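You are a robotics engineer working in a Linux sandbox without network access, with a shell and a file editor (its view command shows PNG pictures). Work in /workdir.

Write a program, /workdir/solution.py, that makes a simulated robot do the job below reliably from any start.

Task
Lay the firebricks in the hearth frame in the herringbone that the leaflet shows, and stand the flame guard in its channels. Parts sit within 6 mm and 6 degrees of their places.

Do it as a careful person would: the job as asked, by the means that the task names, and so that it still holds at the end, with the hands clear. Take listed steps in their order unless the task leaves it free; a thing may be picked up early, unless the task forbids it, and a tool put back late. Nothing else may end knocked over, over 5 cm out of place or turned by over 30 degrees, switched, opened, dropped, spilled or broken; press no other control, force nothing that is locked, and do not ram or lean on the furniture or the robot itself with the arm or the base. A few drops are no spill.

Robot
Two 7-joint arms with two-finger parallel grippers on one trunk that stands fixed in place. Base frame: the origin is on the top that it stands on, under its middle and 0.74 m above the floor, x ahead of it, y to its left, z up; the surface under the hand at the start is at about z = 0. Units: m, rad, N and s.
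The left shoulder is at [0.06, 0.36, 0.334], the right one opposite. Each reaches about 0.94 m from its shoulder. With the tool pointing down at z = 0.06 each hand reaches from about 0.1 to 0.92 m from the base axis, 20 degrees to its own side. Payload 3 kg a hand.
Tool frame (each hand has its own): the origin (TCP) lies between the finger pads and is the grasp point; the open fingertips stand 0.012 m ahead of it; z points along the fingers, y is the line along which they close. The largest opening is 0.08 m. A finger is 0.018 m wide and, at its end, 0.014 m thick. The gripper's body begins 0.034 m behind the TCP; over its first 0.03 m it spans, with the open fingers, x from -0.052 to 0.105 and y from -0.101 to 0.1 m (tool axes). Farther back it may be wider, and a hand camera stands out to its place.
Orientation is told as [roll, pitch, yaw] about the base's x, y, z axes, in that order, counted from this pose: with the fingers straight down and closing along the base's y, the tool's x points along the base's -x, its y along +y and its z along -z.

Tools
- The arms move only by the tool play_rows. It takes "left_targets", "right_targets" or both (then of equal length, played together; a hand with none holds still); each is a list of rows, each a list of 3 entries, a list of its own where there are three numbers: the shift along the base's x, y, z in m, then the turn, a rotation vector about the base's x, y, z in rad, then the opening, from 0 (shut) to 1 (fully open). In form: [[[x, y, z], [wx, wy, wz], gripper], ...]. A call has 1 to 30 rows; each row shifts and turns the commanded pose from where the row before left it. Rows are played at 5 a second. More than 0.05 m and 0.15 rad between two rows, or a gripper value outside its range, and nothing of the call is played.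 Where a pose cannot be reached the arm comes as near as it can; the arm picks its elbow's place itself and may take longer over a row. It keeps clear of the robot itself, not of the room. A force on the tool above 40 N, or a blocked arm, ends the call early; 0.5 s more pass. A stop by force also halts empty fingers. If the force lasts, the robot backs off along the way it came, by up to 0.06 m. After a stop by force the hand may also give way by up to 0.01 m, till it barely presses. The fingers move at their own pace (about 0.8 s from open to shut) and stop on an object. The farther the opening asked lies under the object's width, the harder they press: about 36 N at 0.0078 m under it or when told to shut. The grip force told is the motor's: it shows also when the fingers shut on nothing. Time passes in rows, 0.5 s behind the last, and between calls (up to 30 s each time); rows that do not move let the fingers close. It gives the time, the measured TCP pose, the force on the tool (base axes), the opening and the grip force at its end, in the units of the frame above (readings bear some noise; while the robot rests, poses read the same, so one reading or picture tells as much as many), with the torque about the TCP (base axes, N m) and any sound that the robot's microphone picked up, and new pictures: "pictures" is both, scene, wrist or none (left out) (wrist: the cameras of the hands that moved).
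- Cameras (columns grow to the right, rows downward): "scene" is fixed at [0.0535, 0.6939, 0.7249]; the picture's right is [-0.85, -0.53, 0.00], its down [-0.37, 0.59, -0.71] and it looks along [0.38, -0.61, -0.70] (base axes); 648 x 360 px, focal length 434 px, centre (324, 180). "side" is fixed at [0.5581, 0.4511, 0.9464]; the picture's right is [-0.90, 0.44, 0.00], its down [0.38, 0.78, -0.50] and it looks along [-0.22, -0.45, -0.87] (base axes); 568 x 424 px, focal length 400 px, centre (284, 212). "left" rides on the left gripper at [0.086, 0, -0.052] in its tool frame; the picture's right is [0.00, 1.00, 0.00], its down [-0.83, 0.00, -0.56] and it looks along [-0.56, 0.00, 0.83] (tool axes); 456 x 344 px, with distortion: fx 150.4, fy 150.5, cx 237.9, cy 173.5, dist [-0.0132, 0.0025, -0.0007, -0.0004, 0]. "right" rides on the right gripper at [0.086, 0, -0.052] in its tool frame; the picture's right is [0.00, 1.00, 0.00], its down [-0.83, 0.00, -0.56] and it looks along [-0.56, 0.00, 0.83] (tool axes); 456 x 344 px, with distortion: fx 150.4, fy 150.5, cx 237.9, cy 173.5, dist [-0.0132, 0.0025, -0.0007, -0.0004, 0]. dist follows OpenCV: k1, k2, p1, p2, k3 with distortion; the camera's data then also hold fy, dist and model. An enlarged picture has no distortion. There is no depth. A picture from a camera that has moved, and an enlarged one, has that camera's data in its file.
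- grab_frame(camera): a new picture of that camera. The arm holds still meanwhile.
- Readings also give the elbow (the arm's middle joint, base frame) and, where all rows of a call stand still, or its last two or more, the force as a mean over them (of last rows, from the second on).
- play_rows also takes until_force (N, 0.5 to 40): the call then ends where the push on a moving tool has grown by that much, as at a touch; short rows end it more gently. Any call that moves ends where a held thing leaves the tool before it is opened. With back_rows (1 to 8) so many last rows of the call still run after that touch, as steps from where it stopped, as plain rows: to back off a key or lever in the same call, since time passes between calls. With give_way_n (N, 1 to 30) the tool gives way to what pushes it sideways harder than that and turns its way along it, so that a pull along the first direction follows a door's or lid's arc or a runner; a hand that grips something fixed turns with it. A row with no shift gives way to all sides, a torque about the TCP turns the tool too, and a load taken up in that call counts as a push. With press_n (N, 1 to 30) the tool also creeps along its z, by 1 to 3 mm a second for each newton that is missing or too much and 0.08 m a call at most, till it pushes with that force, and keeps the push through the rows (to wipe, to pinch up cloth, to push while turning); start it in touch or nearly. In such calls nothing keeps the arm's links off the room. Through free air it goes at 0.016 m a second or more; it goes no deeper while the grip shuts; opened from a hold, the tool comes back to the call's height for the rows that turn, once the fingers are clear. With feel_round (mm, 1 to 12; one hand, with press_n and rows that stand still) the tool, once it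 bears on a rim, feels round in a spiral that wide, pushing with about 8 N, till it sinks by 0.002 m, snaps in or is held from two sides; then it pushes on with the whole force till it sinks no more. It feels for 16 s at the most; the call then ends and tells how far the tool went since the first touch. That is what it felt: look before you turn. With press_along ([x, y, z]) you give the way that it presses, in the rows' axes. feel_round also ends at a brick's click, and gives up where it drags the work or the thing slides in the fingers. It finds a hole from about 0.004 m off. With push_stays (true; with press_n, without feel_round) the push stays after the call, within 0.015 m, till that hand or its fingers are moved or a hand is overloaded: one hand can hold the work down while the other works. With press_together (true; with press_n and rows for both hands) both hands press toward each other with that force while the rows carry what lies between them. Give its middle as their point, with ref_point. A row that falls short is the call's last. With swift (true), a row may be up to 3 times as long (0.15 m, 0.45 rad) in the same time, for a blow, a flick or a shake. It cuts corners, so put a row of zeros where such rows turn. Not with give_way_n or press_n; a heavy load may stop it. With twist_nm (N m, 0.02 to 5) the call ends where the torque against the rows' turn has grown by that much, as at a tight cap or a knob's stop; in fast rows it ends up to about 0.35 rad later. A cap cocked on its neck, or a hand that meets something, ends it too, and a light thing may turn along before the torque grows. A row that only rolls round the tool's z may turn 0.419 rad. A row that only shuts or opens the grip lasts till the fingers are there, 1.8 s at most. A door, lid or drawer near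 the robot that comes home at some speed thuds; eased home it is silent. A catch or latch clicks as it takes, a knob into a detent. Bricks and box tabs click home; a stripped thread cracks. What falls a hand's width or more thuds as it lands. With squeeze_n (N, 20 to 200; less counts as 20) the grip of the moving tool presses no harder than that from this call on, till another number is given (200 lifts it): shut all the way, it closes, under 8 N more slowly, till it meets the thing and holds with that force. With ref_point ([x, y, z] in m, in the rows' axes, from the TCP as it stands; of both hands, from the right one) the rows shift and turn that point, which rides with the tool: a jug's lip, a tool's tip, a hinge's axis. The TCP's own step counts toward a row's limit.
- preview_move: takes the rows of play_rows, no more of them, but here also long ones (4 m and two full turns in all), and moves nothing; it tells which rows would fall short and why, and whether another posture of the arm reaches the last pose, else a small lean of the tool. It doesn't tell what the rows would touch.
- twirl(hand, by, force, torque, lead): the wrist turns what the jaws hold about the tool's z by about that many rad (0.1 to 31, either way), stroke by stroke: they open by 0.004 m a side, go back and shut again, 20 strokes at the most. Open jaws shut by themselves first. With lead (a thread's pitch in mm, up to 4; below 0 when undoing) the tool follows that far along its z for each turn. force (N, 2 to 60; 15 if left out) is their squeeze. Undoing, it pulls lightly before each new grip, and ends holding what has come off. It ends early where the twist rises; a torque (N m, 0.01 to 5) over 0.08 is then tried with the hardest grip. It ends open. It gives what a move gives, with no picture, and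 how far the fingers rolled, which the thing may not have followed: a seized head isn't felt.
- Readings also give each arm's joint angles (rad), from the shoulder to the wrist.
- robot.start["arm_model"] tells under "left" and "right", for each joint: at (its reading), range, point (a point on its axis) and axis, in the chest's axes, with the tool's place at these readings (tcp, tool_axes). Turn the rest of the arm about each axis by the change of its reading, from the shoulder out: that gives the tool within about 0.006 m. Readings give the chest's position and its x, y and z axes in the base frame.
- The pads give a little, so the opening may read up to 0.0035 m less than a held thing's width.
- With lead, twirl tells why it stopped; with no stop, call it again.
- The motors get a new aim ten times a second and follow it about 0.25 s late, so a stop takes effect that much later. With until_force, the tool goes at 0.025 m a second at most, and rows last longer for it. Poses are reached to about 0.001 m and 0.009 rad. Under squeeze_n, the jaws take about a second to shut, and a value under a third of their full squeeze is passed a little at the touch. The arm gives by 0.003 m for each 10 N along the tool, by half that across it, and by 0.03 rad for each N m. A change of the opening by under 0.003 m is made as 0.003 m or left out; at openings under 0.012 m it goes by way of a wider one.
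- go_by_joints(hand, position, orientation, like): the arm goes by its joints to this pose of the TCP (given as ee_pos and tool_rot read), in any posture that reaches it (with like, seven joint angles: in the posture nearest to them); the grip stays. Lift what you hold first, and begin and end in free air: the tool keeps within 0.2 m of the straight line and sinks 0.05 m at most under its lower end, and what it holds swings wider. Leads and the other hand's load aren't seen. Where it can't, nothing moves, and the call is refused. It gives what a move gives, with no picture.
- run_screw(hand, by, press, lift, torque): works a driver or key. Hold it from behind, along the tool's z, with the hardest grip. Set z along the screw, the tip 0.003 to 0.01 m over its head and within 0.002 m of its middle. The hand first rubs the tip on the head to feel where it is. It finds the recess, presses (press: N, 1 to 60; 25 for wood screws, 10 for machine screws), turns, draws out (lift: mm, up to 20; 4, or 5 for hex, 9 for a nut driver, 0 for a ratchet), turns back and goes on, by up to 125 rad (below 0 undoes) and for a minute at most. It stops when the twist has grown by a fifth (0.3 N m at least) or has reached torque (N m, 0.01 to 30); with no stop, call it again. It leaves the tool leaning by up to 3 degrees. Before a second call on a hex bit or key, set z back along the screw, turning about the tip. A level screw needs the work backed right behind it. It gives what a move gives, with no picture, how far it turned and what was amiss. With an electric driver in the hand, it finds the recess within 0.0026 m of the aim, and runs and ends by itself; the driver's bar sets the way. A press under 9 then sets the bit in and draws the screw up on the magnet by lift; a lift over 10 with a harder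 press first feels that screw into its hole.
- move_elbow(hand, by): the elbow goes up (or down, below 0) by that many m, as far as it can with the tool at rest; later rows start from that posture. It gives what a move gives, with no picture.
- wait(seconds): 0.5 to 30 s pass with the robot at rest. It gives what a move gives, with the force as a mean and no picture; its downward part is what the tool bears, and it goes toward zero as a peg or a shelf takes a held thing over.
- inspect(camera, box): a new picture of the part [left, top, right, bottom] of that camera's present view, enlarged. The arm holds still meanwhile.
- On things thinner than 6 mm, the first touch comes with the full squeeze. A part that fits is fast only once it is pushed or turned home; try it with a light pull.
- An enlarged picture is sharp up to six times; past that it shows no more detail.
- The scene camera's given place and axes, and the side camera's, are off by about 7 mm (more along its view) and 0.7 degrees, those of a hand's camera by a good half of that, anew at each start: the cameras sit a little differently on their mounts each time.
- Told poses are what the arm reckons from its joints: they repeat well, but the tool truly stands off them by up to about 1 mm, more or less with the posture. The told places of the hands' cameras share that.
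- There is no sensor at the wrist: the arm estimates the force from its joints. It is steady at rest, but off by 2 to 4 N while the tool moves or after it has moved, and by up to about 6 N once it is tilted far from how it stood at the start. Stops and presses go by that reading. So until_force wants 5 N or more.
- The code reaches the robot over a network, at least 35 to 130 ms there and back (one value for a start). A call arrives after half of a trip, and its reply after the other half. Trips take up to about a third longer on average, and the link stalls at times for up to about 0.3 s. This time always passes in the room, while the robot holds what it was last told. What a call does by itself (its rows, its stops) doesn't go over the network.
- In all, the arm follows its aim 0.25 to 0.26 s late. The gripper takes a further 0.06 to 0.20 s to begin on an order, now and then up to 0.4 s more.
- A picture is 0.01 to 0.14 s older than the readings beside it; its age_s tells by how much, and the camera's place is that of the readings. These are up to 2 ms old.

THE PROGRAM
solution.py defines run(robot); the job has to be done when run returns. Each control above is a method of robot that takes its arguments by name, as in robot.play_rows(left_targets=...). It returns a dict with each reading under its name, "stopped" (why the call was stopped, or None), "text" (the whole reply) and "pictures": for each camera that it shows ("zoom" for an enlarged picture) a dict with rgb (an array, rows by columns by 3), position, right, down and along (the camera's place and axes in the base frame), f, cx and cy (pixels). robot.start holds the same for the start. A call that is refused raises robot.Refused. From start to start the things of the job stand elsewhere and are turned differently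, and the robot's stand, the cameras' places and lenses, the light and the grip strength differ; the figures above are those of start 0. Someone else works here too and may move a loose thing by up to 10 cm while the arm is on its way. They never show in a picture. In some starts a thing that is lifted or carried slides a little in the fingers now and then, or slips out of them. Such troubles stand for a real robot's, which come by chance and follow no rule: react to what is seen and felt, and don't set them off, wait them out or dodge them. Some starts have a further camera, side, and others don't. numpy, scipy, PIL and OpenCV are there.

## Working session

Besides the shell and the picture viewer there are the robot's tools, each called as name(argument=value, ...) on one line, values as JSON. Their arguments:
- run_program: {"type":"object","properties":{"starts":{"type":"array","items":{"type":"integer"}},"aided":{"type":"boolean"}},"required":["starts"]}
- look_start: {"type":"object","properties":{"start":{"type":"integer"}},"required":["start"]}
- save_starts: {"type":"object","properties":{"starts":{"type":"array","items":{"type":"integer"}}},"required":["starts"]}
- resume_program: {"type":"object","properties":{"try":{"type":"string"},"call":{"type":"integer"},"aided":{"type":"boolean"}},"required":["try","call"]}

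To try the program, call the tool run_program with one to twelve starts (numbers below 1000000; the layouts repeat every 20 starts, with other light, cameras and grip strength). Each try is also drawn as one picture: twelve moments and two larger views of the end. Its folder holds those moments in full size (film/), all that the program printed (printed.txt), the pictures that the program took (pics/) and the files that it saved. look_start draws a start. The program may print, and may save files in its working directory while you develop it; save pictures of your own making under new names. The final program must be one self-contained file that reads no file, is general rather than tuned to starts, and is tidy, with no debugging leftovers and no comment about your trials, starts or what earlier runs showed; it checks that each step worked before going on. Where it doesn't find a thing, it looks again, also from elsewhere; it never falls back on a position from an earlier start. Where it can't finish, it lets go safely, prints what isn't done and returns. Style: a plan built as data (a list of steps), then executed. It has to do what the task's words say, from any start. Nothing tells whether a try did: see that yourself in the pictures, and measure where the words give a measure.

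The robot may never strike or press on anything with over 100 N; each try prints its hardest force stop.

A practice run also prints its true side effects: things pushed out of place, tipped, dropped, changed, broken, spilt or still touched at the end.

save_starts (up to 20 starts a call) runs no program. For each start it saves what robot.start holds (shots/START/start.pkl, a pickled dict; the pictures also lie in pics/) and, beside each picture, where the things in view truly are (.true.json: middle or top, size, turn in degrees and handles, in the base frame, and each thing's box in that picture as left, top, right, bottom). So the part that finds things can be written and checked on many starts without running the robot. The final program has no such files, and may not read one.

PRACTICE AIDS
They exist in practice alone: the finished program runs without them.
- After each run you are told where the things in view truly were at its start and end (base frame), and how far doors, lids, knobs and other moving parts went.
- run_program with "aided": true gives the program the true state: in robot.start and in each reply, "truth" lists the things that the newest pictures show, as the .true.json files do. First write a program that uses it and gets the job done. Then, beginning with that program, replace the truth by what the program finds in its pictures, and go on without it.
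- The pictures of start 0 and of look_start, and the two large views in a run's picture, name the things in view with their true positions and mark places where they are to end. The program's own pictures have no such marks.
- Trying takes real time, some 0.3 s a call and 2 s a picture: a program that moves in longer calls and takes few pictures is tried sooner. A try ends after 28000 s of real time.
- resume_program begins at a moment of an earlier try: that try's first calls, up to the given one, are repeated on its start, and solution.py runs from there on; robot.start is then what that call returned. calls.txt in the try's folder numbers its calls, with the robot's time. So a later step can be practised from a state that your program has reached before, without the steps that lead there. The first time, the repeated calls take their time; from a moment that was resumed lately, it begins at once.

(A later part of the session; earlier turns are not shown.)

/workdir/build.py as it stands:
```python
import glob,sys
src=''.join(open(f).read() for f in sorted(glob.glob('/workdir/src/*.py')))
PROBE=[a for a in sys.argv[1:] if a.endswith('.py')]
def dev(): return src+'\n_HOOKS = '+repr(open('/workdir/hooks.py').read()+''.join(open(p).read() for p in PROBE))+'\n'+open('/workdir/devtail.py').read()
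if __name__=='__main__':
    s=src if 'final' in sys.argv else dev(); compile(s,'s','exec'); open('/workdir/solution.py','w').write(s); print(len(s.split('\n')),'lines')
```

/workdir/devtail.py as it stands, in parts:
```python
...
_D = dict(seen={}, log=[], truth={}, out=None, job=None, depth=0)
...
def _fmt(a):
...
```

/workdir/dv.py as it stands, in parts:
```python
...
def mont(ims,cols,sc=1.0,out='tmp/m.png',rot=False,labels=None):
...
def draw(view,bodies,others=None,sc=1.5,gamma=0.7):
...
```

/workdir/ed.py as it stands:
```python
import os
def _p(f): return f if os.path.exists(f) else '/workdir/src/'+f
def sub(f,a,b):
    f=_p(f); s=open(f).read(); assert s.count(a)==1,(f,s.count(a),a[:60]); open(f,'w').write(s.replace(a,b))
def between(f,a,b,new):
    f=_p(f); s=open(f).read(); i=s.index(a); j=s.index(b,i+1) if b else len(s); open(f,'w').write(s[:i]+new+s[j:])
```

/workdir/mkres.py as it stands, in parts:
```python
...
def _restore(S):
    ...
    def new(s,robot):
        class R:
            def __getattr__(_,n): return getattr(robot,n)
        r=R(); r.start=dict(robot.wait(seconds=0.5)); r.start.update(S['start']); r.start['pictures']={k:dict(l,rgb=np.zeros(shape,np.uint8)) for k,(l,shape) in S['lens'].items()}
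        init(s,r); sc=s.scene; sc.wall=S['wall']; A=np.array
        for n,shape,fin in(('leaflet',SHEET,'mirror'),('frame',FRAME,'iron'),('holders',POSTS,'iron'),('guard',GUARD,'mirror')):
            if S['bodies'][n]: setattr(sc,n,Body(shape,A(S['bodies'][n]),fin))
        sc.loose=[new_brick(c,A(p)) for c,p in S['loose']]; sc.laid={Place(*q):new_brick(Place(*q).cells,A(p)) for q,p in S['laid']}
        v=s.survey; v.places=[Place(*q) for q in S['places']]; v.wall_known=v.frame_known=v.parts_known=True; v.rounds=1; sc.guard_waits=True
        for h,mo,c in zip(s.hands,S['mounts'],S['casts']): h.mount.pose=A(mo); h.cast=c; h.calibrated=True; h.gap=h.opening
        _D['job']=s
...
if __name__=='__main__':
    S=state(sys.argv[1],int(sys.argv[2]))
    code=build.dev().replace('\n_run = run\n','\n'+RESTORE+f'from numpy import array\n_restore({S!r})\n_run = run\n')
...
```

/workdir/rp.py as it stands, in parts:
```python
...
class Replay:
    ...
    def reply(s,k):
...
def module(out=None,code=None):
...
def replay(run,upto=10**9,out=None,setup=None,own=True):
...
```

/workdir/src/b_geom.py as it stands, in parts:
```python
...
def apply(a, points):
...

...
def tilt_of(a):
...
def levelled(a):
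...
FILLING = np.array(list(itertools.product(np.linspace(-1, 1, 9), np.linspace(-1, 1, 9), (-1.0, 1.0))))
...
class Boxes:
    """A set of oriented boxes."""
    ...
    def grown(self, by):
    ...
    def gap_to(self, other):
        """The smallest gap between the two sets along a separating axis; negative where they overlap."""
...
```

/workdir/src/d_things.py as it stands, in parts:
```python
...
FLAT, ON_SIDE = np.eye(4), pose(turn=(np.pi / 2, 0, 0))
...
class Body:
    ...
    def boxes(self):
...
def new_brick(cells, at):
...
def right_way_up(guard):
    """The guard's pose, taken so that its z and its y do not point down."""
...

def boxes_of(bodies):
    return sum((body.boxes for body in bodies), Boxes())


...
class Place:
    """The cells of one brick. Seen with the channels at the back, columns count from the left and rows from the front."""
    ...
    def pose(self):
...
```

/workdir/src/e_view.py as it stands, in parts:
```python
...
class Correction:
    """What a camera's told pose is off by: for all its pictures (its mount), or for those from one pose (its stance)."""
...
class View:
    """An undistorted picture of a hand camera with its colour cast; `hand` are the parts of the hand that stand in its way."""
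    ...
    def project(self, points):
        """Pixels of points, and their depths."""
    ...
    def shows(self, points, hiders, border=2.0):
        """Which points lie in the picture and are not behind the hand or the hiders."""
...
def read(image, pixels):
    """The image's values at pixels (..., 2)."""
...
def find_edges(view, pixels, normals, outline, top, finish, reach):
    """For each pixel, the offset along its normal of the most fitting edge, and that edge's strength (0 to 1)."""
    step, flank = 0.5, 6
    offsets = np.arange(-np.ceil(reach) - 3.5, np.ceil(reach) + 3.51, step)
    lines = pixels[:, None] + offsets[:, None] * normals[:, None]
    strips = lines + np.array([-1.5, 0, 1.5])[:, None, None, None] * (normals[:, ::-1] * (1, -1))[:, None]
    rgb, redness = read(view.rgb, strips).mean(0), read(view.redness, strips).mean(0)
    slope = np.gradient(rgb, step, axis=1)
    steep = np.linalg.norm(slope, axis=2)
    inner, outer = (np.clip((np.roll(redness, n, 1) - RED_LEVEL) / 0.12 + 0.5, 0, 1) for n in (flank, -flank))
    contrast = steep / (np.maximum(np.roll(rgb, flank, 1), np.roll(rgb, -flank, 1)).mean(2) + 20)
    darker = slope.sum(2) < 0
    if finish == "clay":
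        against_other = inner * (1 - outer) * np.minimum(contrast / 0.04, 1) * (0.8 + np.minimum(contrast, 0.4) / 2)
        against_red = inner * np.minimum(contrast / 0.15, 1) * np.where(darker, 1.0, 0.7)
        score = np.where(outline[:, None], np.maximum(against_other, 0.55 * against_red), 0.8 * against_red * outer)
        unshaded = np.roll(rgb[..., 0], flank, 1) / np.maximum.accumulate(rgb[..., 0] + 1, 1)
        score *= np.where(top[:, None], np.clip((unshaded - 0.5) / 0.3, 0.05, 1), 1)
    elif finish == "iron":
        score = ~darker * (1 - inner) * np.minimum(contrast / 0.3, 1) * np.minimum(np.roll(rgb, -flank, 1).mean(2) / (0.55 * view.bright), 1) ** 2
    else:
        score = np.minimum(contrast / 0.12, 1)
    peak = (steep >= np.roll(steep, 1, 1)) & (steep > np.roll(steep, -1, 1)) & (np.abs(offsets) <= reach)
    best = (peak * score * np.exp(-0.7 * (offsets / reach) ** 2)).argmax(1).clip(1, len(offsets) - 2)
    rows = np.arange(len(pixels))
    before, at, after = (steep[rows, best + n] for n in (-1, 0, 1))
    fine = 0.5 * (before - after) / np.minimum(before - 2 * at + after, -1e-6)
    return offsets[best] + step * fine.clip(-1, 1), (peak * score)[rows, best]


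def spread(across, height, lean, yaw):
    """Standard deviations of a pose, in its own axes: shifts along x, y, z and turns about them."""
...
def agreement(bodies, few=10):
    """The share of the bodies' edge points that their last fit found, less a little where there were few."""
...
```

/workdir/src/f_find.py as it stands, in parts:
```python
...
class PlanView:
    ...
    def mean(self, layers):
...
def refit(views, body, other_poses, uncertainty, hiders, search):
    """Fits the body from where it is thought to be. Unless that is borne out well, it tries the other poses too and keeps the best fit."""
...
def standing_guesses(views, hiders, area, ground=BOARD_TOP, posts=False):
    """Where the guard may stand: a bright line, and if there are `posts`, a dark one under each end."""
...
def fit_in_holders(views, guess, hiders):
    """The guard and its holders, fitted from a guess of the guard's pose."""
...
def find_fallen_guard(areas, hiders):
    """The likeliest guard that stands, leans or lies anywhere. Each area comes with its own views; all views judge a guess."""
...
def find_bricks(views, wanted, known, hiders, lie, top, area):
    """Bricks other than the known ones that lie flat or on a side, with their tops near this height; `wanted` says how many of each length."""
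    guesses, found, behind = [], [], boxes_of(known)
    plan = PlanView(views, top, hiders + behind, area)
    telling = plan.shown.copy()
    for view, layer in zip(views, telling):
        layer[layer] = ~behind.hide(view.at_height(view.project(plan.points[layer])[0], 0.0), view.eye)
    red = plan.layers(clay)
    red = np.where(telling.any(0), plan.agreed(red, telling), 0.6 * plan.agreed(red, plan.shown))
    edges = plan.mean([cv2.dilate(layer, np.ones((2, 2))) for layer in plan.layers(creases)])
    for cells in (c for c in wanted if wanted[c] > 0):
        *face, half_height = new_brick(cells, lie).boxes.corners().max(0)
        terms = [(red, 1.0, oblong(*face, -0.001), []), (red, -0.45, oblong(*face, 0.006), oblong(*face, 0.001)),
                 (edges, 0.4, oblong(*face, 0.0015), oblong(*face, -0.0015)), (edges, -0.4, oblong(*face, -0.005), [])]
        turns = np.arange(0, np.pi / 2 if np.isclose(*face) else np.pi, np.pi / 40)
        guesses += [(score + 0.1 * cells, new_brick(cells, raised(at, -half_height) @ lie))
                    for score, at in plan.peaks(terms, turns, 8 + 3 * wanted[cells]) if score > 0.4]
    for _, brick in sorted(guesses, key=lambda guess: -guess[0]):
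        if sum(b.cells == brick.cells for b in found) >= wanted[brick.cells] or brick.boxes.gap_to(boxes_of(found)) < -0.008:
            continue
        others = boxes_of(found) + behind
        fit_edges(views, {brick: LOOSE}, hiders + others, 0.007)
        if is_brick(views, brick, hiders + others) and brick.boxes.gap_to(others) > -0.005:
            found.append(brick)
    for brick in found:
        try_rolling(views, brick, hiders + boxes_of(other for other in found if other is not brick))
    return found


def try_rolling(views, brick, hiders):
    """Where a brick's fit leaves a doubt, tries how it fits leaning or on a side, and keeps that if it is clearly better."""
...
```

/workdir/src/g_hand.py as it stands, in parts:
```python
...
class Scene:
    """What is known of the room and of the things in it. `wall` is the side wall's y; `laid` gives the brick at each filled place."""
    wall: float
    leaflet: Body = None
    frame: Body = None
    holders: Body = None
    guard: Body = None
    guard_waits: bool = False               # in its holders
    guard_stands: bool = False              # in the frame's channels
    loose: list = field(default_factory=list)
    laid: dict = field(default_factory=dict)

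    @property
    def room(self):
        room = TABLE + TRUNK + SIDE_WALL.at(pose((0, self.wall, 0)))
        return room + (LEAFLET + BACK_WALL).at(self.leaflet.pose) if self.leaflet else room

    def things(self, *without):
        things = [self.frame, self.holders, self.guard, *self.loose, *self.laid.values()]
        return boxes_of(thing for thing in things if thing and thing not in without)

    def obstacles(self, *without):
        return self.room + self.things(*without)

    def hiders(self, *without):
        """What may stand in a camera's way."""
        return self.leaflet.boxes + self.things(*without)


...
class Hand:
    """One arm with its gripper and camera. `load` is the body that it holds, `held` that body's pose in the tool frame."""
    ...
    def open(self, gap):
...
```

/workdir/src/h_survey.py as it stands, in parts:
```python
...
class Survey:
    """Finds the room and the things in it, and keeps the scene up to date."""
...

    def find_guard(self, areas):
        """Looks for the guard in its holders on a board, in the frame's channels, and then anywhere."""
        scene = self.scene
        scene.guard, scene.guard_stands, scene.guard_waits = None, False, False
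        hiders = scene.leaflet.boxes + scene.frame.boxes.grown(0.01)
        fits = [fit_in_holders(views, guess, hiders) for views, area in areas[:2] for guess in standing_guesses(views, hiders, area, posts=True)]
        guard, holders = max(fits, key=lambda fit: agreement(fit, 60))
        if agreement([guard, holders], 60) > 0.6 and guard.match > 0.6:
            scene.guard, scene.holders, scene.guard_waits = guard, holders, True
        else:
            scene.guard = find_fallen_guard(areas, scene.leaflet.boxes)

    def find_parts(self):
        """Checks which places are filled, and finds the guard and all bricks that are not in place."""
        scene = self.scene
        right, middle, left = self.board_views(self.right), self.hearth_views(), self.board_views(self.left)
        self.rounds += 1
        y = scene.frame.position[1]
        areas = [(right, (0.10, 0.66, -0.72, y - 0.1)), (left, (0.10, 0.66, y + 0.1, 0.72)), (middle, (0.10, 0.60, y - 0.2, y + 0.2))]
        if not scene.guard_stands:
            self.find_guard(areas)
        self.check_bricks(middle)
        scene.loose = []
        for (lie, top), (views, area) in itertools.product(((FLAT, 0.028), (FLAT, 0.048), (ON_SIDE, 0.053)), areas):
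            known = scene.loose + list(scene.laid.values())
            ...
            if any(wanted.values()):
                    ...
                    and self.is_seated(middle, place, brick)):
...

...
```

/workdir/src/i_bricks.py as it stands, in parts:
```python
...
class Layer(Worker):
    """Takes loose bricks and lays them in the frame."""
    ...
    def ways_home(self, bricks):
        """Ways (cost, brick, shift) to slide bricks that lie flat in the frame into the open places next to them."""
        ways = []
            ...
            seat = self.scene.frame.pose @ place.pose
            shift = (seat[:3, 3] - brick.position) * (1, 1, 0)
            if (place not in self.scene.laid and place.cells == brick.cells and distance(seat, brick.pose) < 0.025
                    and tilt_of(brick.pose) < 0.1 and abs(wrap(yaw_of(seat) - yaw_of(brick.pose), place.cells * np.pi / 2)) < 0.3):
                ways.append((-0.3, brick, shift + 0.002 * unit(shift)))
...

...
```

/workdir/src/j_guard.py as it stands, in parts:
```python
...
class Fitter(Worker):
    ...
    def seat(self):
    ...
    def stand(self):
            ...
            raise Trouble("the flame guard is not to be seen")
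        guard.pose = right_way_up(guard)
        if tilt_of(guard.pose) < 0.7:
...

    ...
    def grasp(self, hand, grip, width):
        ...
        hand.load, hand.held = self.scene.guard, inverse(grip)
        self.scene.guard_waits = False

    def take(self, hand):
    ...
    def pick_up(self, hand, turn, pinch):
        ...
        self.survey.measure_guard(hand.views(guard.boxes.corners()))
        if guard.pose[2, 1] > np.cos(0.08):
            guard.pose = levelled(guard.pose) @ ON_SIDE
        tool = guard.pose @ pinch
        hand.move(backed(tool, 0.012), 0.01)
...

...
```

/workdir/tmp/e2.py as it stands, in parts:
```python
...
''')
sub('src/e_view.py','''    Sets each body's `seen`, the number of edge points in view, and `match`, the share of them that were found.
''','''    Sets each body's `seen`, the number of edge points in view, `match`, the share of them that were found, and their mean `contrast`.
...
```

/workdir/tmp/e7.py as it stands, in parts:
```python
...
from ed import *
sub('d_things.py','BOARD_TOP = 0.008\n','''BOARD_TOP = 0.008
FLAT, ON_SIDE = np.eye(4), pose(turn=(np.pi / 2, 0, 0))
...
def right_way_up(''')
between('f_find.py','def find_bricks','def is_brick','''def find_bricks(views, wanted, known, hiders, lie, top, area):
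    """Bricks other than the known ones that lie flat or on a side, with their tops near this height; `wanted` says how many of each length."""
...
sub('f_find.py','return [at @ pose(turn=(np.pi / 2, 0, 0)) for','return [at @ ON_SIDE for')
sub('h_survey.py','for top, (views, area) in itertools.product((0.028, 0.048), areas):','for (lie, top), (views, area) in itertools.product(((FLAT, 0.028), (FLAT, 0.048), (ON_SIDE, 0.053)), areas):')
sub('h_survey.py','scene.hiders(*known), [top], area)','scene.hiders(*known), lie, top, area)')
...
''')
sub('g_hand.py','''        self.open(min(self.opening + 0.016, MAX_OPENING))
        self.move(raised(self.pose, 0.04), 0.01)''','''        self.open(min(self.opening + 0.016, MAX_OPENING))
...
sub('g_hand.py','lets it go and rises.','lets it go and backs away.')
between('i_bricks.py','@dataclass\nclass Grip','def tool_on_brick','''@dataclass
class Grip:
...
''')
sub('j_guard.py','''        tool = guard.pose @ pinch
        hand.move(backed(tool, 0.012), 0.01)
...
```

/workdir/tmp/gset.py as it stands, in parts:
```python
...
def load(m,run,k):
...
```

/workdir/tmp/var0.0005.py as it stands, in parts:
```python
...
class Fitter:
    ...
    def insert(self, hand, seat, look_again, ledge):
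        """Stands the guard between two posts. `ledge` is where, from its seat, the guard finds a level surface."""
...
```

View /workdir/tmp/m.png

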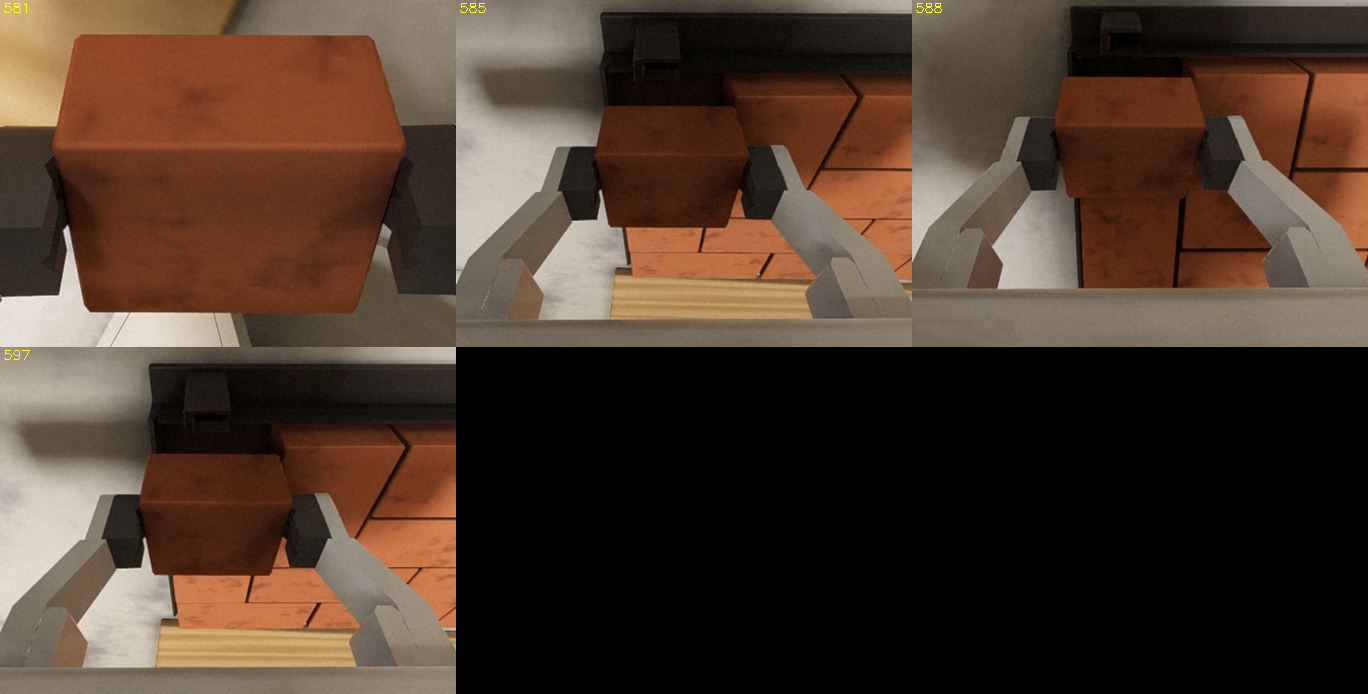

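```bash
cd /workdir && cat > tmp/coll.py <<'E'
import sys,pickle,io,contextlib,os
sys.path.insert(0,'/workdir')
import rp,numpy as np
run,upto=sys.argv[1],int(sys.argv[2]); C=[]
def setup(m):
    look=m.Hand.look
    def l(s,*a,**k):
        v=look(s,*a,**k); v.k=len(m._D['log'])-1; v.cast=s.cast; return v
    m.Hand.look=l
    V=lambda vs:[(v.k,v.cast,v.mount.pose.copy(),v.stance.pose.copy(),v.hand.poses,v.hand.halves) for v in vs]
    B=lambda b:(b.poses.copy(),b.halves.copy())
    ch=m.Layer.check_hold
    def c(s,hand,views):
        d=dict(kind='hold',k=len(m._D['log']),views=V(views),tool=hand.pose,held=hand.held.copy(),cells=hand.load.cells,hiders=B(s.scene.hiders(hand.load)),truth=m._D['truth']); C.append(d)
        ch(s,hand,views); d['result']=hand.load.pose.copy()
    m.Layer.check_hold=c
    se=m.Survey.is_seated
    def i(s,views,place,brick):
        d=dict(kind='seat',k=len(m._D['log']),views=V(views),place=(place.column,place.row,place.columns,place.rows),laid=place in s.scene.laid,frame=s.scene.frame.pose.copy(),pose=brick.pose.copy(),cells=brick.cells,hiders=B(s.scene.hiders(brick)),truth=m._D['truth']); C.append(d)
        d['result']=se(s,views,place,brick); return d['result']
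    m.Survey.is_seated=i
with contextlib.redirect_stdout(io.StringIO()): m,J=rp.replay('runs/'+run,upto,setup=setup)
pickle.dump(C,open(f'tmp/cases_{run}.pkl','wb')); print(run,len(C),len(m._D['log']))
E
(OMP_NUM_THREADS=1 OPENBLAS_NUM_THREADS=1 sh -c 'python tmp/coll.py 040_start65 680; python tmp/coll.py 032_start60 660; python tmp/coll.py 032_start55 400; python tmp/coll.py 032_start57 400; python tmp/coll.py 040_start67 740' > tmp/coll1.txt 2>&1 &
OMP_NUM_THREADS=1 OPENBLAS_NUM_THREADS=1 sh -c 'python tmp/coll.py 040_start62 900; python tmp/coll.py 040_start64 720; python tmp/coll.py 031_start52 540' > tmp/coll2.txt 2>&1; wait); cat tmp/coll1.txt tmp/coll2.txt
```

```text
Still running in the background as job /tmp/bash_jobs.1000/7524b6183f4a (pid 10260).
```

```bash
cd /workdir && python - <<'E'
from ed import *
sub('g_hand.py','''    guard_waits: bool = False               # in its holders
''','''    guard_waits: bool = False               # in its holders
    guard_taken: bool = False               # out of them
''')
sub('j_guard.py','''        self.scene.guard_waits = False
''','''        self.scene.guard_waits, self.scene.guard_taken = False, True
''')
between('h_survey.py','    def find_guard(self, areas):','    def find_parts(self):','''    def find_guard(self, areas):
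        """Looks for the guard in its holders on a board, unless it has been taken out of them, and then anywhere."""
        scene = self.scene
        if not scene.guard_taken:
            hiders = scene.leaflet.boxes + scene.frame.boxes.grown(0.01)
            fits = [fit_in_holders(views, guess, hiders) for views, area in areas[:2] for guess in standing_guesses(views, hiders, area, posts=True)]
            guard, holders = max(fits, key=lambda fit: agreement(fit, 60))
            scene.guard_waits = agreement([guard, holders], 60) > 0.6 and guard.match > 0.6
        if scene.guard_waits:
            scene.guard, scene.holders = guard, holders
        else:
            scene.guard = find_fallen_guard(areas, scene.leaflet.boxes)

''')
sub('d_things.py','''def boxes_of(bodies):''','''def unrolled(guard_pose):
    """The pose of a lying guard without a roll too slight for the cameras to tell."""
    roll = np.arctan2(guard_pose[2, 2], guard_pose[2, 1])
    return guard_pose @ pose(turn=(roll * (abs(roll) < 0.08), 0, 0))


def boxes_of(bodies):''')
sub('j_guard.py','guard.pose = right_way_up(guard)','guard.pose = unrolled(right_way_up(guard))')
sub('j_guard.py','''        if guard.pose[2, 1] > np.cos(0.08):
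            guard.pose = levelled(guard.pose) @ ON_SIDE
''','''        guard.pose = unrolled(guard.pose)
''')
sub('i_bricks.py','''to slide bricks that lie flat in the frame into the open places next to them."""''','''to slide bricks that lie in the frame, flat or caught on an edge, into the open places next to them."""''')
sub('i_bricks.py','''shift = (seat[:3, 3] - brick.position) * (1, 1, 0)''','''shift = (seat[:3, 3] - brick.position + 0.01 * brick.pose[:3, 2]) * (1, 1, 0)''')
sub('i_bricks.py','''tilt_of(brick.pose) < 0.1 and''','''tilt_of(brick.pose) < 0.35 and''')
E
grep -n "def between" -A8 ed.py; grep -n "find_guard" -B1 -A14 src/h_survey.py | head -30; sed -i 's/sc.guard_waits=True/sc.guard_taken=S.get("taken",False); sc.guard_waits=not sc.guard_taken/; s/S=state(sys.argv\[1\],int(sys.argv\[2\]))/S=state(sys.argv[1],int(sys.argv[2])); S["taken"]=bool(os.environ.get("TAKEN"))/' mkres.py; grep -n taken mkres.py | cut -c1-220
```

```text
5:def between(f,a,b,new):
6-    f=_p(f); s=open(f).read(); i=s.index(a); j=s.index(b,i+1) if b else len(s); open(f,'w').write(s[:i]+new+s[j:])
143-
144:    def find_guard(self, areas):
145-        """Looks for the guard in its holders on a board, unless it has been taken out of them, and then anywhere."""
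146-        scene = self.scene
147-        if not scene.guard_taken:
148-            hiders = scene.leaflet.boxes + scene.frame.boxes.grown(0.01)
149-            fits = [fit_in_holders(views, guess, hiders) for views, area in areas[:2] for guess in standing_guesses(views, hiders, area, posts=True)]
150-            guard, holders = max(fits, key=lambda fit: agreement(fit, 60))
151-            scene.guard_waits = agreement([guard, holders], 60) > 0.6 and guard.match > 0.6
152-        if scene.guard_waits:
153-            scene.guard, scene.holders = guard, holders
154-        else:
155-            scene.guard = find_fallen_guard(areas, scene.leaflet.boxes)
156-
157-    def find_parts(self):
158-        """Checks which places are filled, and finds the guard and all bricks that are not in place."""
--
164-        if not scene.guard_stands:
165:            self.find_guard(areas)
166-        self.check_bricks(middle)
167-        scene.loose = []
168-        for (lie, top), (views, area) in itertools.product(((FLAT, 0.028), (FLAT, 0.048), (ON_SIDE, 0.053)), areas):
169-            known = scene.loose + list(scene.laid.values())
170-            wanted = {cells: count - sum(brick.cells == cells for brick in known) for cells, count in BRICKS.items()}
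171-            if any(wanted.values()):
172-                scene.loose += find_bricks(views, wanted, known, scene.hiders(*known), lie, top, area)
173-        for place, brick in itertools.product(self.places, list(scene.loose)):
174-            if (place not in scene.laid and brick.cells == place.cells and distance(brick.pose, scene.frame.pose @ place.pose) < 0.012
175-                    and self.is_seated(middle, place, brick)):
176-                scene.loose.remove(brick)
28:        v=s.survey; v.places=[Place(*q) for q in S['places']]; v.wall_known=v.frame_known=v.parts_known=True; v.rounds=1; sc.guard_taken=S.get("taken",False); sc.guard_waits=not sc.guard_taken
34:    S=state(sys.argv[1],int(sys.argv[2])); S["taken"]=bool(os.environ.get("TAKEN"))
```

```bash
cd /workdir && cat tmp/coll1.txt tmp/coll2.txt; cat > tmp/cases.py <<'E'
import sys,pickle,glob,numpy as np,types
sys.path.insert(0,'/workdir')
import rp
np.set_printoptions(precision=1,suppress=True,linewidth=200)
m=rp.module()
_R={}
def R(run):
    if run not in _R: _R[run]=rp.Replay('runs/'+run)
    return _R[run]
def cases(kind,runs=None):
    for f in sorted(glob.glob('tmp/cases_*.pkl')):
        run=f[10:-4]
        if runs and not any(r in run for r in runs): continue
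        for d in pickle.load(open(f,'rb')):
            if d['kind']==kind: d['run']=run; yield d
def views(d):
    out=[]
    for k,cast,mo,st,hp,hh in d['views']:
        out.append(m.View(R(d['run']).reply(k)['pictures']['zoom'],cast,m.Correction(mo),m.Correction(st),m.Boxes(hp,hh)))
    return out
def err(b,truth):
    T=[t for t in truth if 'firebrick' in t['name'] and 'leaflet' not in t['name']]
    t=min(T,key=lambda t:np.linalg.norm(b.position-t['centre'])); tt=min(t['tilt'],180-t['tilt'])
    return (b.position-t['centre'])*1000, np.degrees(m.tilt_of(b.pose))-tt, tt
def hold(d):
    b=m.new_brick(d['cells'],d['tool']@d['held'])
    hand=types.SimpleNamespace(load=b,pose=d['tool'],held=d['held'],hold=lambda b:None)
    L=types.SimpleNamespace(scene=types.SimpleNamespace(hiders=lambda *a:m.Boxes(*d['hiders'])))
    f=m.Layer.check_hold
    while hasattr(f,'__wrapped__'): f=f.__wrapped__
    try: f(L,hand,views(d)); ok=True
    except m.Trouble: ok=False
    return b,ok
E
cat > tmp/t82.py <<'E'
from cases import *
import time
t=time.time(); E=[]; M=[]
for d in cases('hold',sys.argv[1:]):
    b,ok=hold(d); e,dt,tt=err(b,d['truth']); E.append([*e,dt]); M.append(b.match)
    if not ok or abs(dt)>2.5 or np.linalg.norm(e)>2.2 or b.match<0.85: print(d['run'],d['k'],d['cells'],ok,e,round(dt,1),tt,round(b.match,2),b.seen)
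E=np.array(E); print(len(E),'rms',np.sqrt((E**2).mean(0)).round(2).tolist(),np.percentile(M,[1,5,25,50]).round(2).tolist(),time.time()-t)
E
PYTHONPATH=tmp python tmp/t82.py
```

```text
040_start65 99 680
032_start60 80 660
032_start55 38 400
032_start57 34 400
040_start67 91 740
040_start62 125 900
040_start64 70 720
031_start52 49 540Traceback (most recent call last):
  File "/workdir/tmp/t82.py", line 1, in <module>
    from cases import *
  File "/workdir/tmp/cases.py", line 3, in <module>
    import rp
  File "/workdir/rp.py", line 2, in <module>
    import pickle,glob,cv2,numpy as np,sys,os,io,types
ModuleNotFoundError: No module named 'cv2'
```

```bash
cd /workdir && python tmp/t82.py
```

```text
031_start52 374 2 True [ 2.  -1.3 -0.1] 0.6 0 0.96 335
031_start52 529 2 True [ 2.6 -1.7  0.6] -0.4 8 0.99 345
032_start55 108 1 True [ 0.6 -0.9 -2.3] 7.6 0 0.88 166
032_start55 114 1 True [ 0.7 -0.1 -2. ] 7.6 0 0.87 160
032_start60 457 1 True [-0.7  0.8 -3.5] 16.7 0 0.86 176
032_start60 463 1 True [-0.7  0.2 -5. ] 17.4 1 0.89 176
032_start60 469 1 True [-0.6  0.5 -4.3] 16.9 1 0.91 176
032_start60 475 1 True [-0.4 -0.3 -4.2] 16.4 1 0.91 169
040_start64 426 2 True [ 1.2  0.1 -0.6] 0.3 0 0.76 315
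040_start65 586 1 True [0.6 0.5 3. ] 19.4 0 0.84 161
040_start65 592 1 True [0.3 1.4 3.7] 19.3 0 0.85 165
040_start65 598 1 True [0.6 0.4 0.5] 2.8 0 0.77 190
040_start65 604 1 True [ 1.1  1.  -4.1] 12.0 1 0.79 170
213 rms [0.72, 0.61, 0.89, 3.22] [0.79, 0.87, 0.95, 0.98] 112.92693018913269
```

```bash
cd /workdir && cp -r src tmp/src_bak2 && python - <<'E'
from ed import *
sub('e_view.py','unshaded = np.roll(rgb[..., 0], flank, 1) / np.maximum.accumulate(rgb[..., 0] + 1, 1)','unshaded = np.roll(rgb[..., 0] / np.maximum.accumulate(rgb[..., 0] + 1, 1), flank, 1)')
E
python tmp/t82.py; sed -n 1,40p dv.py
```

```text
031_start52 374 2 True [ 2.  -1.3 -0.1] 0.6 0 0.96 335
031_start52 529 2 True [ 2.6 -1.7  0.6] -0.4 8 0.99 345
213 rms [0.72, 0.6, 0.49, 0.51] [0.9, 0.95, 0.99, 1.0] 39.918779134750366
import pickle,glob,cv2,numpy as np,time,sys
np.set_printoptions(precision=2,suppress=True,linewidth=200)
def load(run): return pickle.load(open(f'{run}/log.pkl','rb'))
def pics(log,tag): return [p for t,r in log if t==tag for p in r.get('pictures',{}).values()]
def source(g,upto='z'):
    for f in sorted(glob.glob('src/*.py')):
        if f[4]<=upto: exec(compile(open(f).read(),f,'exec'),g)
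    globals()['G']=g
def mont(ims,cols,sc=1.0,out='tmp/m.png',rot=False,labels=None):
    o=[]
    for k,i in enumerate(ims):
        if i.ndim==2: i=np.dstack([i]*3)
        i=np.clip(i,0,255).astype(np.uint8)[...,::-1]
        if rot: i=i[::-1,::-1]
        i=cv2.resize(np.ascontiguousarray(i),None,fx=sc,fy=sc,interpolation=cv2.INTER_CUBIC if sc>1 else cv2.INTER_AREA)
        if labels: cv2.putText(i,str(labels[k]),(3,12),0,0.45,(0,255,255),1)
        o.append(i)
    H=max(i.shape[0] for i in o);W=max(i.shape[1] for i in o)
    M=np.zeros(((len(o)+cols-1)//cols*H,cols*W,3),np.uint8)
    for k,i in enumerate(o): M[k//cols*H:k//cols*H+i.shape[0],k%cols*W:k%cols*W+i.shape[1]]=i
    cv2.imwrite(out,M)
def draw(view,bodies,others=None,sc=1.5,gamma=0.7):
    im=cv2.resize((255*(view.rgb/255)**gamma).astype(np.uint8),None,fx=sc,fy=sc,interpolation=cv2.INTER_CUBIC)
    for b in bodies:
        oth=G['boxes_of'](o for o in bodies if o is not b)+(others if others is not None else G['Boxes']())
        P,n,*o=G['edge_samples'](view,b,oth)
        if not len(P): continue
        U=view.project(P)[0]; m,s=G['find_edges'](view,U,n,*o,b.finish,2.5)
        for u,ok in zip(U,(np.abs(m)<1.8)&(s>0.15)):
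            cv2.circle(im,tuple(np.round(((u+0.5)*sc-0.5)*8).astype(int).tolist()),7,(0,255,0) if ok else (0,80,255),-1,cv2.LINE_AA,3)
    return im
def undist(p):
    if 'dist' not in p: return p
    K=np.array([[p['f'],0,p['cx']-.5],[0,p['fy'],p['cy']-.5],[0,0,1]]); K2=K.copy(); K2[1,1]=p['f']
    return dict(p,rgb=cv2.undistort(p['rgb'],K,p['dist'],None,K2))
def mkview(p,mount,opening=0.08):
    v=G['View'](undist(p),mount,G['Correction'](),G['Boxes']())
    v.hand=(G['finger_boxes'](opening).grown(0.0015)+G['PALM']).at(v.told@G['inverse'](G['CAMERA'])); return v
TRUTH=pickle.load(open('/workdir/truth20.pkl','rb'))
def true_frame(t): return G['flat_pose'](t['centre'][0],t['centre'][1],0,np.radians(t['yaw']))@G['pose']((0,-0.009,0))
```

```bash
cd /workdir && cat > tmp/t83.py <<'E'
from cases import *
import time
def seat(d):
    b=m.new_brick(d['cells'],d['pose']); place=m.Place(*d['place'])
    S=types.SimpleNamespace(scene=types.SimpleNamespace(hiders=lambda *a:m.Boxes(*d['hiders']),frame=types.SimpleNamespace(pose=d['frame']),laid={place:b} if d['laid'] else {}))
    f=m.Survey.is_seated
    while hasattr(f,'__wrapped__'): f=f.__wrapped__
    return f(S,views(d),place,b),b,place
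if __name__=='__main__':
  t=time.time(); E=[]; M=[]
  for d in cases('seat',sys.argv[1:]):
    ok,b,place=seat(d); s=m.new_brick(d['cells'],d['frame']@place.pose); e,dt,tt=err(s,d['truth']); true=abs(e[2])<1.6 and tt<2.5 and np.hypot(*e[:2])<5
    if ok and true: E.append(err(b,d['truth'])[0]); M.append(b.match)
    if ok!=true or ok!=d['result'] or not true: print(d['run'],d['k'],d['place'],'true',true,'was',d['result'],'now',ok,e,tt,round(b.match,2),b.seen)
  E=np.array(E); print(len(E),'rms',np.sqrt((E**2).mean(0)).round(2).tolist(),np.percentile(M,[1,5,25,50]).round(2).tolist(),time.time()-t)
E
python tmp/t83.py
```

```text
040_start62 808 (4, 1, 1, 2) true True was False now False [-1.7  0.2 -0.5] 0 0.58 156
040_start62 808 (1, 2, 1, 2) true True was False now False [-0.7  1.2 -0.5] 0 0.82 189
040_start62 808 (2, 2, 2, 1) true True was False now False [-0.7  0.2 -0.5] 0 0.66 253
040_start62 808 (2, 3, 1, 1) true True was False now False [-1.2 -0.3 -0.4] 0 0.24 184
040_start62 808 (3, 3, 2, 1) true True was False now False [-0.5 -0.4 -0.4] 0 0.52 126
040_start62 898 (0, 0, 2, 1) true True was False now False [-2.2  1.8 -0.4] 0 0.0 0
040_start65 364 (1, 2, 1, 2) true False was False now False [-3.3 -7.8 -6.3] 7 1.0 263
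040_start65 643 (0, 3, 1, 1) true False was False now False [-0.   1.1 -4.6] 9 0.96 141
040_start65 673 (0, 3, 1, 1) true False was False now False [ 0.   1.1 -4.1] 9 0.99 137
364 rms [0.83, 1.03, 0.34] [0.95, 0.98, 1.0, 1.0] 45.395458459854126
```

```bash
cd /workdir && cat > tmp/t84.py <<'E'
from t83 import *
from dv import mont,draw
d=[d for d in cases('seat',['040_start62']) if d['k']==898 and d['place']==(0,0,2,1)][0]
V=views(d); b=m.new_brick(2,d['pose']); H=m.Boxes(*d['hiders'])
m.refit(V,b,[],m.spread(0.001, 0.0004, 0.003, 0.02),H,0.002)
top = m.apply(b.pose, m.FILLING[m.FILLING[:, 2] > 0] * (b.half - (0.005, 0.005, -0.0003)))
shown = np.array([v.shows(top, H) for v in V]); red=np.array([m.read(v.redness, v.project(top)[0]) for v in V])
print(b.match,b.seen,shown.sum(1),[np.percentile(r[s],[5,50]).tolist() for r,s in zip(red,shown) if s.any()])
mont([draw(v,[b],H,1.0,1.0) for v in V]+[(v.redness+0.1)*600 for v in V[1::2]],3)
E
python tmp/t84.py
```

```text
1.0 74 [0 0 0 0] []
```

```bash
cd /workdir && cat >> tmp/t84.py <<'E'
print(d['laid'],m._fmt(b.pose))
for p,h in zip(H.poses,H.halves):
    if m.Boxes([p],[h]).gap_to(b.boxes)<0.002: print(m._fmt(p),h*1000)
E
python tmp/t84.py; awk -F'[][]' '$2>=808 && $2<=902' runs/040_start62/out.txt | grep -v -E "is_seated True|swing" | cut -c1-200 | head -50
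```

```text
1.0 74 [0 0 0 0] []
True (272.2,-183.8,14.5 y5.4 t0.0)
(338.8,-91.7,1.6 y5.3 t0.0) [129.5 113.5   2. ]
(212.7,-112.3,8.1 y5.3 t0.0) [  1.5 104.    4.5]
(349.1,-202.7,8.0 y5.3 t0.0) [129.    1.5   4.5]
(349.2,-204.2,14.0 y5.3 t0.0) [130.    1.    1.5]
(275.2,-186.6,17.9 y-174.3 t1.4) [49.5 24.5 11. ]
(347.8,-176.4,14.6 y5.4 t0.0) [24.5 24.5 11. ]
(318.5,-128.9,14.6 y-174.7 t0.0) [49.5 24.5 11. ]
(240.5,-111.0,14.6 y95.4 t0.0) [49.5 24.5 11. ]
[808] find_guard (386.6,-513.1,38.0 y8.8 t0.3) m0.82/275 err[  -6.4 -470.1   10. ] 30.8/-89.7 waits True truth [([0.393, -0.043, 0.028], -22.0, 90, [0.026, 0.029])] 9s
[808] follow_hearth (339.7,-101.0,-0.5 y5.3 t0.1) m0.82/248 err[-1.1 -0.  -0.5] -0.7/0.1 1s
[808] is_seated False off(-0.5,0.5,2.4 y-0.2 t2.3) 2(438.8,-92.4,16.9 y95.1 t2.3) m0.58/156 err[-2.2 -0.4  1.9] -0.9/2.3 1s
[808] is_seated False off(-1.2,0.4,-1.0 y0.4 t1.8) 2(285.1,-57.1,13.5 y95.6 t1.8) m0.82/189 err[-0.9 -0.1 -1.5] -0.4/1.8 1s
[808] is_seated False off(1.0,1.1,2.3 y0.9 t8.2) 2(363.2,-72.7,16.8 y6.2 t8.2) m0.66/253 err[0.2 1.3 1.8] 0.2/8.2 1s
[808] is_seated False off(1.2,0.7,0.8 y89.8 t1.5) 1(333.9,-25.6,15.4 y95.1 t1.6) m0.24/184 err[-0.1  0.4  0.4] -0.9/1.6 1s
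[808] is_seated False off(-0.1,-1.2,1.4 y1.0 t7.2) 2(407.5,-20.6,16.0 y6.3 t7.2) m0.52/126 err[-0.5 -1.6  1. ] -0.7/7.2 1s
[808] find_parts laid 7 loose 2 wall -0.700 guard (386.6,-513.1,38.0 y8.8 t0.3) m0.82/275 err[  -6.4 -470.1   10. ] 30.8/-89.7
[808] lay ==== the long brick at column 5, row 2
[808] choose None 0s
[808] choose None 1s
[808] choose None 0s
[808] choose None 1s
[808] choose None 0s
[811] STOP play_rows stopped in row 20 (left hand): the force on the tool changed by as much as was asked; the commanded pose now lies on the row's line, as far along as the tool got
[811] touch True short [0.5 0.3 8.1] F[0.2, -0.9, 2.3] None 3s
[813] drag [-4.2 49.8  0. ] 13 choices 27s
[821] find_frame (339.7,-101.2,-0.6 y5.2 t0.1) m0.65/108 err[-1.1 -0.2 -0.6] -0.8/0.1 8s
[846] find_guard (387.9,-23.4,27.8 y177.2 t89.1) m1.00/616 err[ 0.9 -0.4 -0.2] 0.2/-0.9 waits False truth [([0.387, -0.023, 0.028], -3.0, 90, [0.026, 0.029])] 61s
[846] follow_hearth (339.7,-100.9,-0.4 y5.3 t0.0) m0.86/190 err[-1.1  0.  -0.4] -0.7/0.0 0s
[846] find_parts laid 7 loose 2 wall -0.700 guard (387.9,-23.4,27.8 y177.2 t89.1) m1.00/616 err[ 0.9 -0.4 -0.2] 0.2/-0.9
[872] find_guard (387.7,-23.3,27.6 y177.1 t88.0) m0.99/569 err[ 0.7 -0.3 -0.4] 0.1/-2.0 waits False truth [([0.387, -0.023, 0.028], -3.0, 90, [0.026, 0.029])] 63s
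[872] follow_hearth (339.5,-100.9,-0.3 y5.3 t0.0) m0.85/194 err[-1.3  0.1 -0.3] -0.7/0.0 0s
[872] find_parts laid 7 loose 3 wall -0.700 guard (387.7,-23.3,27.6 y177.1 t88.0) m0.99/569 err[ 0.7 -0.3 -0.4] 0.1/-2.0
[898] find_guard (387.9,-22.9,27.4 y177.1 t88.4) m1.00/610 err[ 0.9  0.1 -0.6] 0.1/-1.6 waits False truth [([0.387, -0.023, 0.028], -3.0, 90, [0.026, 0.029])] 64s
[898] follow_hearth (339.7,-100.6,-0.4 y5.3 t0.0) m0.84/195 err[-1.2  0.3 -0.4] -0.7/0.0 0s
[898] is_seated False off(0.2,-1.6,0.0 y0.3 t0.0) 2(272.2,-183.7,14.6 y5.6 t0.0) m0.99/191 err[-1.8  0.3 -0.4] -0.4/0.0 0s
[898] find_parts laid 7 loose 2 wall -0.700 guard (387.9,-22.9,27.4 y177.1 t88.4) m1.00/610 err[ 0.9  0.1 -0.6] 0.1/-1.6
[898] lay ==== the long brick at column 5, row 2
[898] choose left cost 0.93 room 4.6 brick (313.3,-78.2,30.7 y-174.9 t18.0) tool (15.0,0.0,15.0 y180.0 t0.0) aside 0 0s
[902] take False opening 0.061 q[ 0.7  0.4  0.3  2.3  0.3  0.6 -2.3] 20s
[902] lay ==== the long brick at column 5, row 2
[902] choose None 0s
[902] choose None 1s
[902] choose None 0s
[902] choose None 1s
[902] choose None 0s
```

```bash
cd /workdir && python - <<'E'
from ed import *
sub('f_find.py','''        try_rolling(views, brick, hiders + boxes_of(other for other in found if other is not brick))
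    return found
''','''        try_rolling(views, brick, hiders + behind + boxes_of(other for other in found if other is not brick))
    return [brick for brick in found if brick.boxes.gap_to(behind) > -0.005]
''')
E
(timeout 500 python tmp/t76.py > tmp/t76.txt 2>&1 &) ; time FRESH=1 python mkres.py 040_start65 643; tail -30 tmp/t76.txt | cut -c1-200
```

```text
ok
031_start51 280 laid 6 loose 6 4s
     (292.8,-431.5,30.3 y35.5 t29.0) m0.97 d1.6 true tilt 31
032_start57 229 laid 4 loose 8 4s
     (277.2,-184.6,21.4 y-6.8 t31.9) m0.99 d0.6 true tilt 29
032_start57 284 laid 4 loose 8 4s
     (277.7,-194.0,23.9 y173.4 t89.7) m1.00 d2.0 true tilt 90
032_start57 370 laid 5 loose 7 3s
     (277.9,-195.2,24.0 y-6.8 t89.4) m1.00 d0.8 true tilt 90
032_start57 436 laid 6 loose 6 3s
     (277.7,-195.1,24.0 y173.3 t89.3) m0.99 d0.9 true tilt 90
032_start57 471 laid 6 loose 6 4s
     (277.7,-194.1,24.5 y173.5 t89.6) m1.00 d2.0 true tilt 90
032_start57 516 laid 6 loose 6 4s
     (277.8,-195.1,24.1 y173.2 t89.7) m0.99 d0.9 true tilt 90
028_start42 64 laid 0 loose 12 4s
028_start46 64 laid 0 loose 12 5s
028_start47 64 laid 0 loose 12 4s
     (546.4,289.5,16.6 y78.3 t9.8) m0.97 d0.8 true tilt 13
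028_start48 64 laid 0 loose 12 4s
real	2m30.516s
user	2m26.844s
sys	0m0.775s
```

resume_program(try="040_start65", call=643, aided=true)

```text
start 65: the program ran to its end; ended at 969 s after 119 calls; force stops 0; side effects: none; picture: runs/041_start65/film.png
truly, at the start (base frame, m): hearth frame middle [0.339, -0.052, 0.015], turned 7.0 degrees; long firebrick middle [0.345, -0.431, 0.019], turned -90.0 degrees; square firebrick middle [0.43, -0.415, 0.019], turned -90.0 degrees; long firebrick middle [0.348, -0.317, 0.019], turned 96.0 degrees; square firebrick middle [0.43, -0.315, 0.019], turned -90.0 degrees; long firebrick middle [0.207, -0.448, 0.018], turned 129.0 degrees; long firebrick middle [0.26, -0.299, 0.019], turned -90.0 degrees; long firebrick middle [0.524, 0.301, 0.019], turned -178.0 degrees; long firebrick middle [0.426, 0.224, 0.019], turned 101.0 degrees; long firebrick middle [0.222, 0.192, 0.019], turned 169.0 degrees; square firebrick middle [0.54, 0.225, 0.018], turned 19.0 degrees; square firebrick middle [0.502, 0.385, 0.019], turned -152.0 degrees; long firebrick middle [0.336, 0.339, 0.019], turned -66.0 degrees; flame guard middle [0.51, -0.365, 0.038], turned -90.0 degrees; parts board middle [0.375, -0.365, 0.017], turned -90.0 degrees; firebrick hearth leaflet middle [0.641, -0.05, 0.133], turned -90.0 degrees
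truly, at the end (base frame, m): hearth frame middle [0.339, -0.052, 0.015], turned 7.0 degrees; long firebrick middle [0.361, -0.034, 0.015], turned 7.0 degrees; square firebrick middle [0.33, 0.014, 0.015], turned 7.0 degrees; long firebrick middle [0.44, -0.05, 0.015], turned 97.0 degrees; square firebrick middle [0.449, -0.124, 0.015], turned -83.0 degrees; long firebrick middle [0.405, 0.022, 0.015], turned -173.0 degrees; long firebrick middle [0.24, -0.074, 0.015], turned -83.0 degrees; long firebrick middle [0.275, -0.145, 0.015], turned -173.0 degrees; long firebrick middle [0.396, -0.105, 0.015], turned 98.0 degrees; long firebrick middle [0.318, -0.089, 0.015], turned -173.0 degrees; square firebrick middle [0.231, 0.002, 0.015], turned 7.0 degrees; square firebrick middle [0.351, -0.136, 0.015], turned -173.0 degrees; long firebrick middle [0.284, -0.018, 0.015], turned -83.0 degrees; flame guard middle [0.326, 0.053, 0.034], turned 7.0 degrees; parts board middle [0.374, -0.365, 0.017], turned -90.0 degrees
The hearth is finished.
```

```bash
cd /workdir; python sc.py 041; python st.py 041 180 | grep -v "waits True"; FRESH=1 TAKEN=1 python mkres.py 040_start62 770
```

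```text
041_start65 OK  cells 20 max 1.9mm 1deg z0 guard [0.2 0.  0. ] calls 119 t 969 The hearth is finished.
== runs/041_start65 [119] sw
   [27] is_seated False off(0.7,-0.9,5.7 y0.1 t9.2) 1(231.7,1.3,20.5 y7.0 t9.2) m0.97/141 err[0.7 0.3 1.5] -0.0/0.2 0s
   [32] drag [1.8 3.  0. ] 1 choices 16s
ok
```

resume_program(try="040_start62", call=770, aided=true)

```text
start 62: the program ran to its end; ended at 1153 s after 107 calls; force stops 0; side effects: none; picture: runs/042_start62/film.png
truly, at the start (base frame, m): hearth frame middle [0.34, -0.092, 0.015], turned 6.0 degrees; long firebrick middle [0.328, -0.476, 0.019], turned -83.0 degrees; square firebrick middle [0.441, -0.468, 0.019], turned 164.0 degrees; long firebrick middle [0.313, -0.345, 0.019], turned -83.0 degrees; square firebrick middle [0.385, -0.343, 0.019], turned -24.0 degrees; long firebrick middle [0.22, -0.418, 0.019], turned 170.0 degrees; long firebrick middle [0.224, -0.294, 0.019], turned 171.0 degrees; long firebrick middle [0.27, 0.128, 0.019], turned -129.0 degrees; long firebrick middle [0.345, 0.281, 0.019], turned -90.0 degrees; long firebrick middle [0.441, 0.24, 0.019], turned 10.0 degrees; square firebrick middle [0.49, 0.123, 0.019], turned 166.0 degrees; square firebrick middle [0.276, 0.314, 0.019], turned -16.0 degrees; long firebrick middle [0.246, 0.236, 0.019], turned 0.0 degrees; flame guard middle [0.484, -0.391, 0.038], turned -83.0 degrees; firebrick hearth leaflet middle [0.652, -0.097, 0.133], turned -90.0 degrees; parts board middle [0.35, -0.407, 0.017], turned -83.0 degrees
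truly, at the end (base frame, m): hearth frame middle [0.34, -0.092, 0.015], turned 6.0 degrees; long firebrick middle [0.363, -0.074, 0.015], turned 6.0 degrees; square firebrick middle [0.233, -0.038, 0.015], turned -174.0 degrees; long firebrick middle [0.441, -0.092, 0.015], turned 96.0 degrees; square firebrick middle [0.449, -0.166, 0.015], turned 6.0 degrees; long firebrick middle [0.408, -0.019, 0.015], turned 7.0 degrees; long firebrick middle [0.319, -0.129, 0.015], turned -174.0 degrees; long firebrick middle [0.397, -0.144, 0.015], turned -84.0 degrees; long firebrick middle [0.242, -0.112, 0.015], turned -84.0 degrees; long firebrick middle [0.274, -0.184, 0.015], turned 6.0 degrees; square firebrick middle [0.349, -0.176, 0.015], turned -174.0 degrees; square firebrick middle [0.334, -0.026, 0.015], turned -84.0 degrees; long firebrick middle [0.285, -0.057, 0.015], turned 96.0 degrees; flame guard middle [0.329, 0.014, 0.034], turned 6.0 degrees
The hearth is finished.
```

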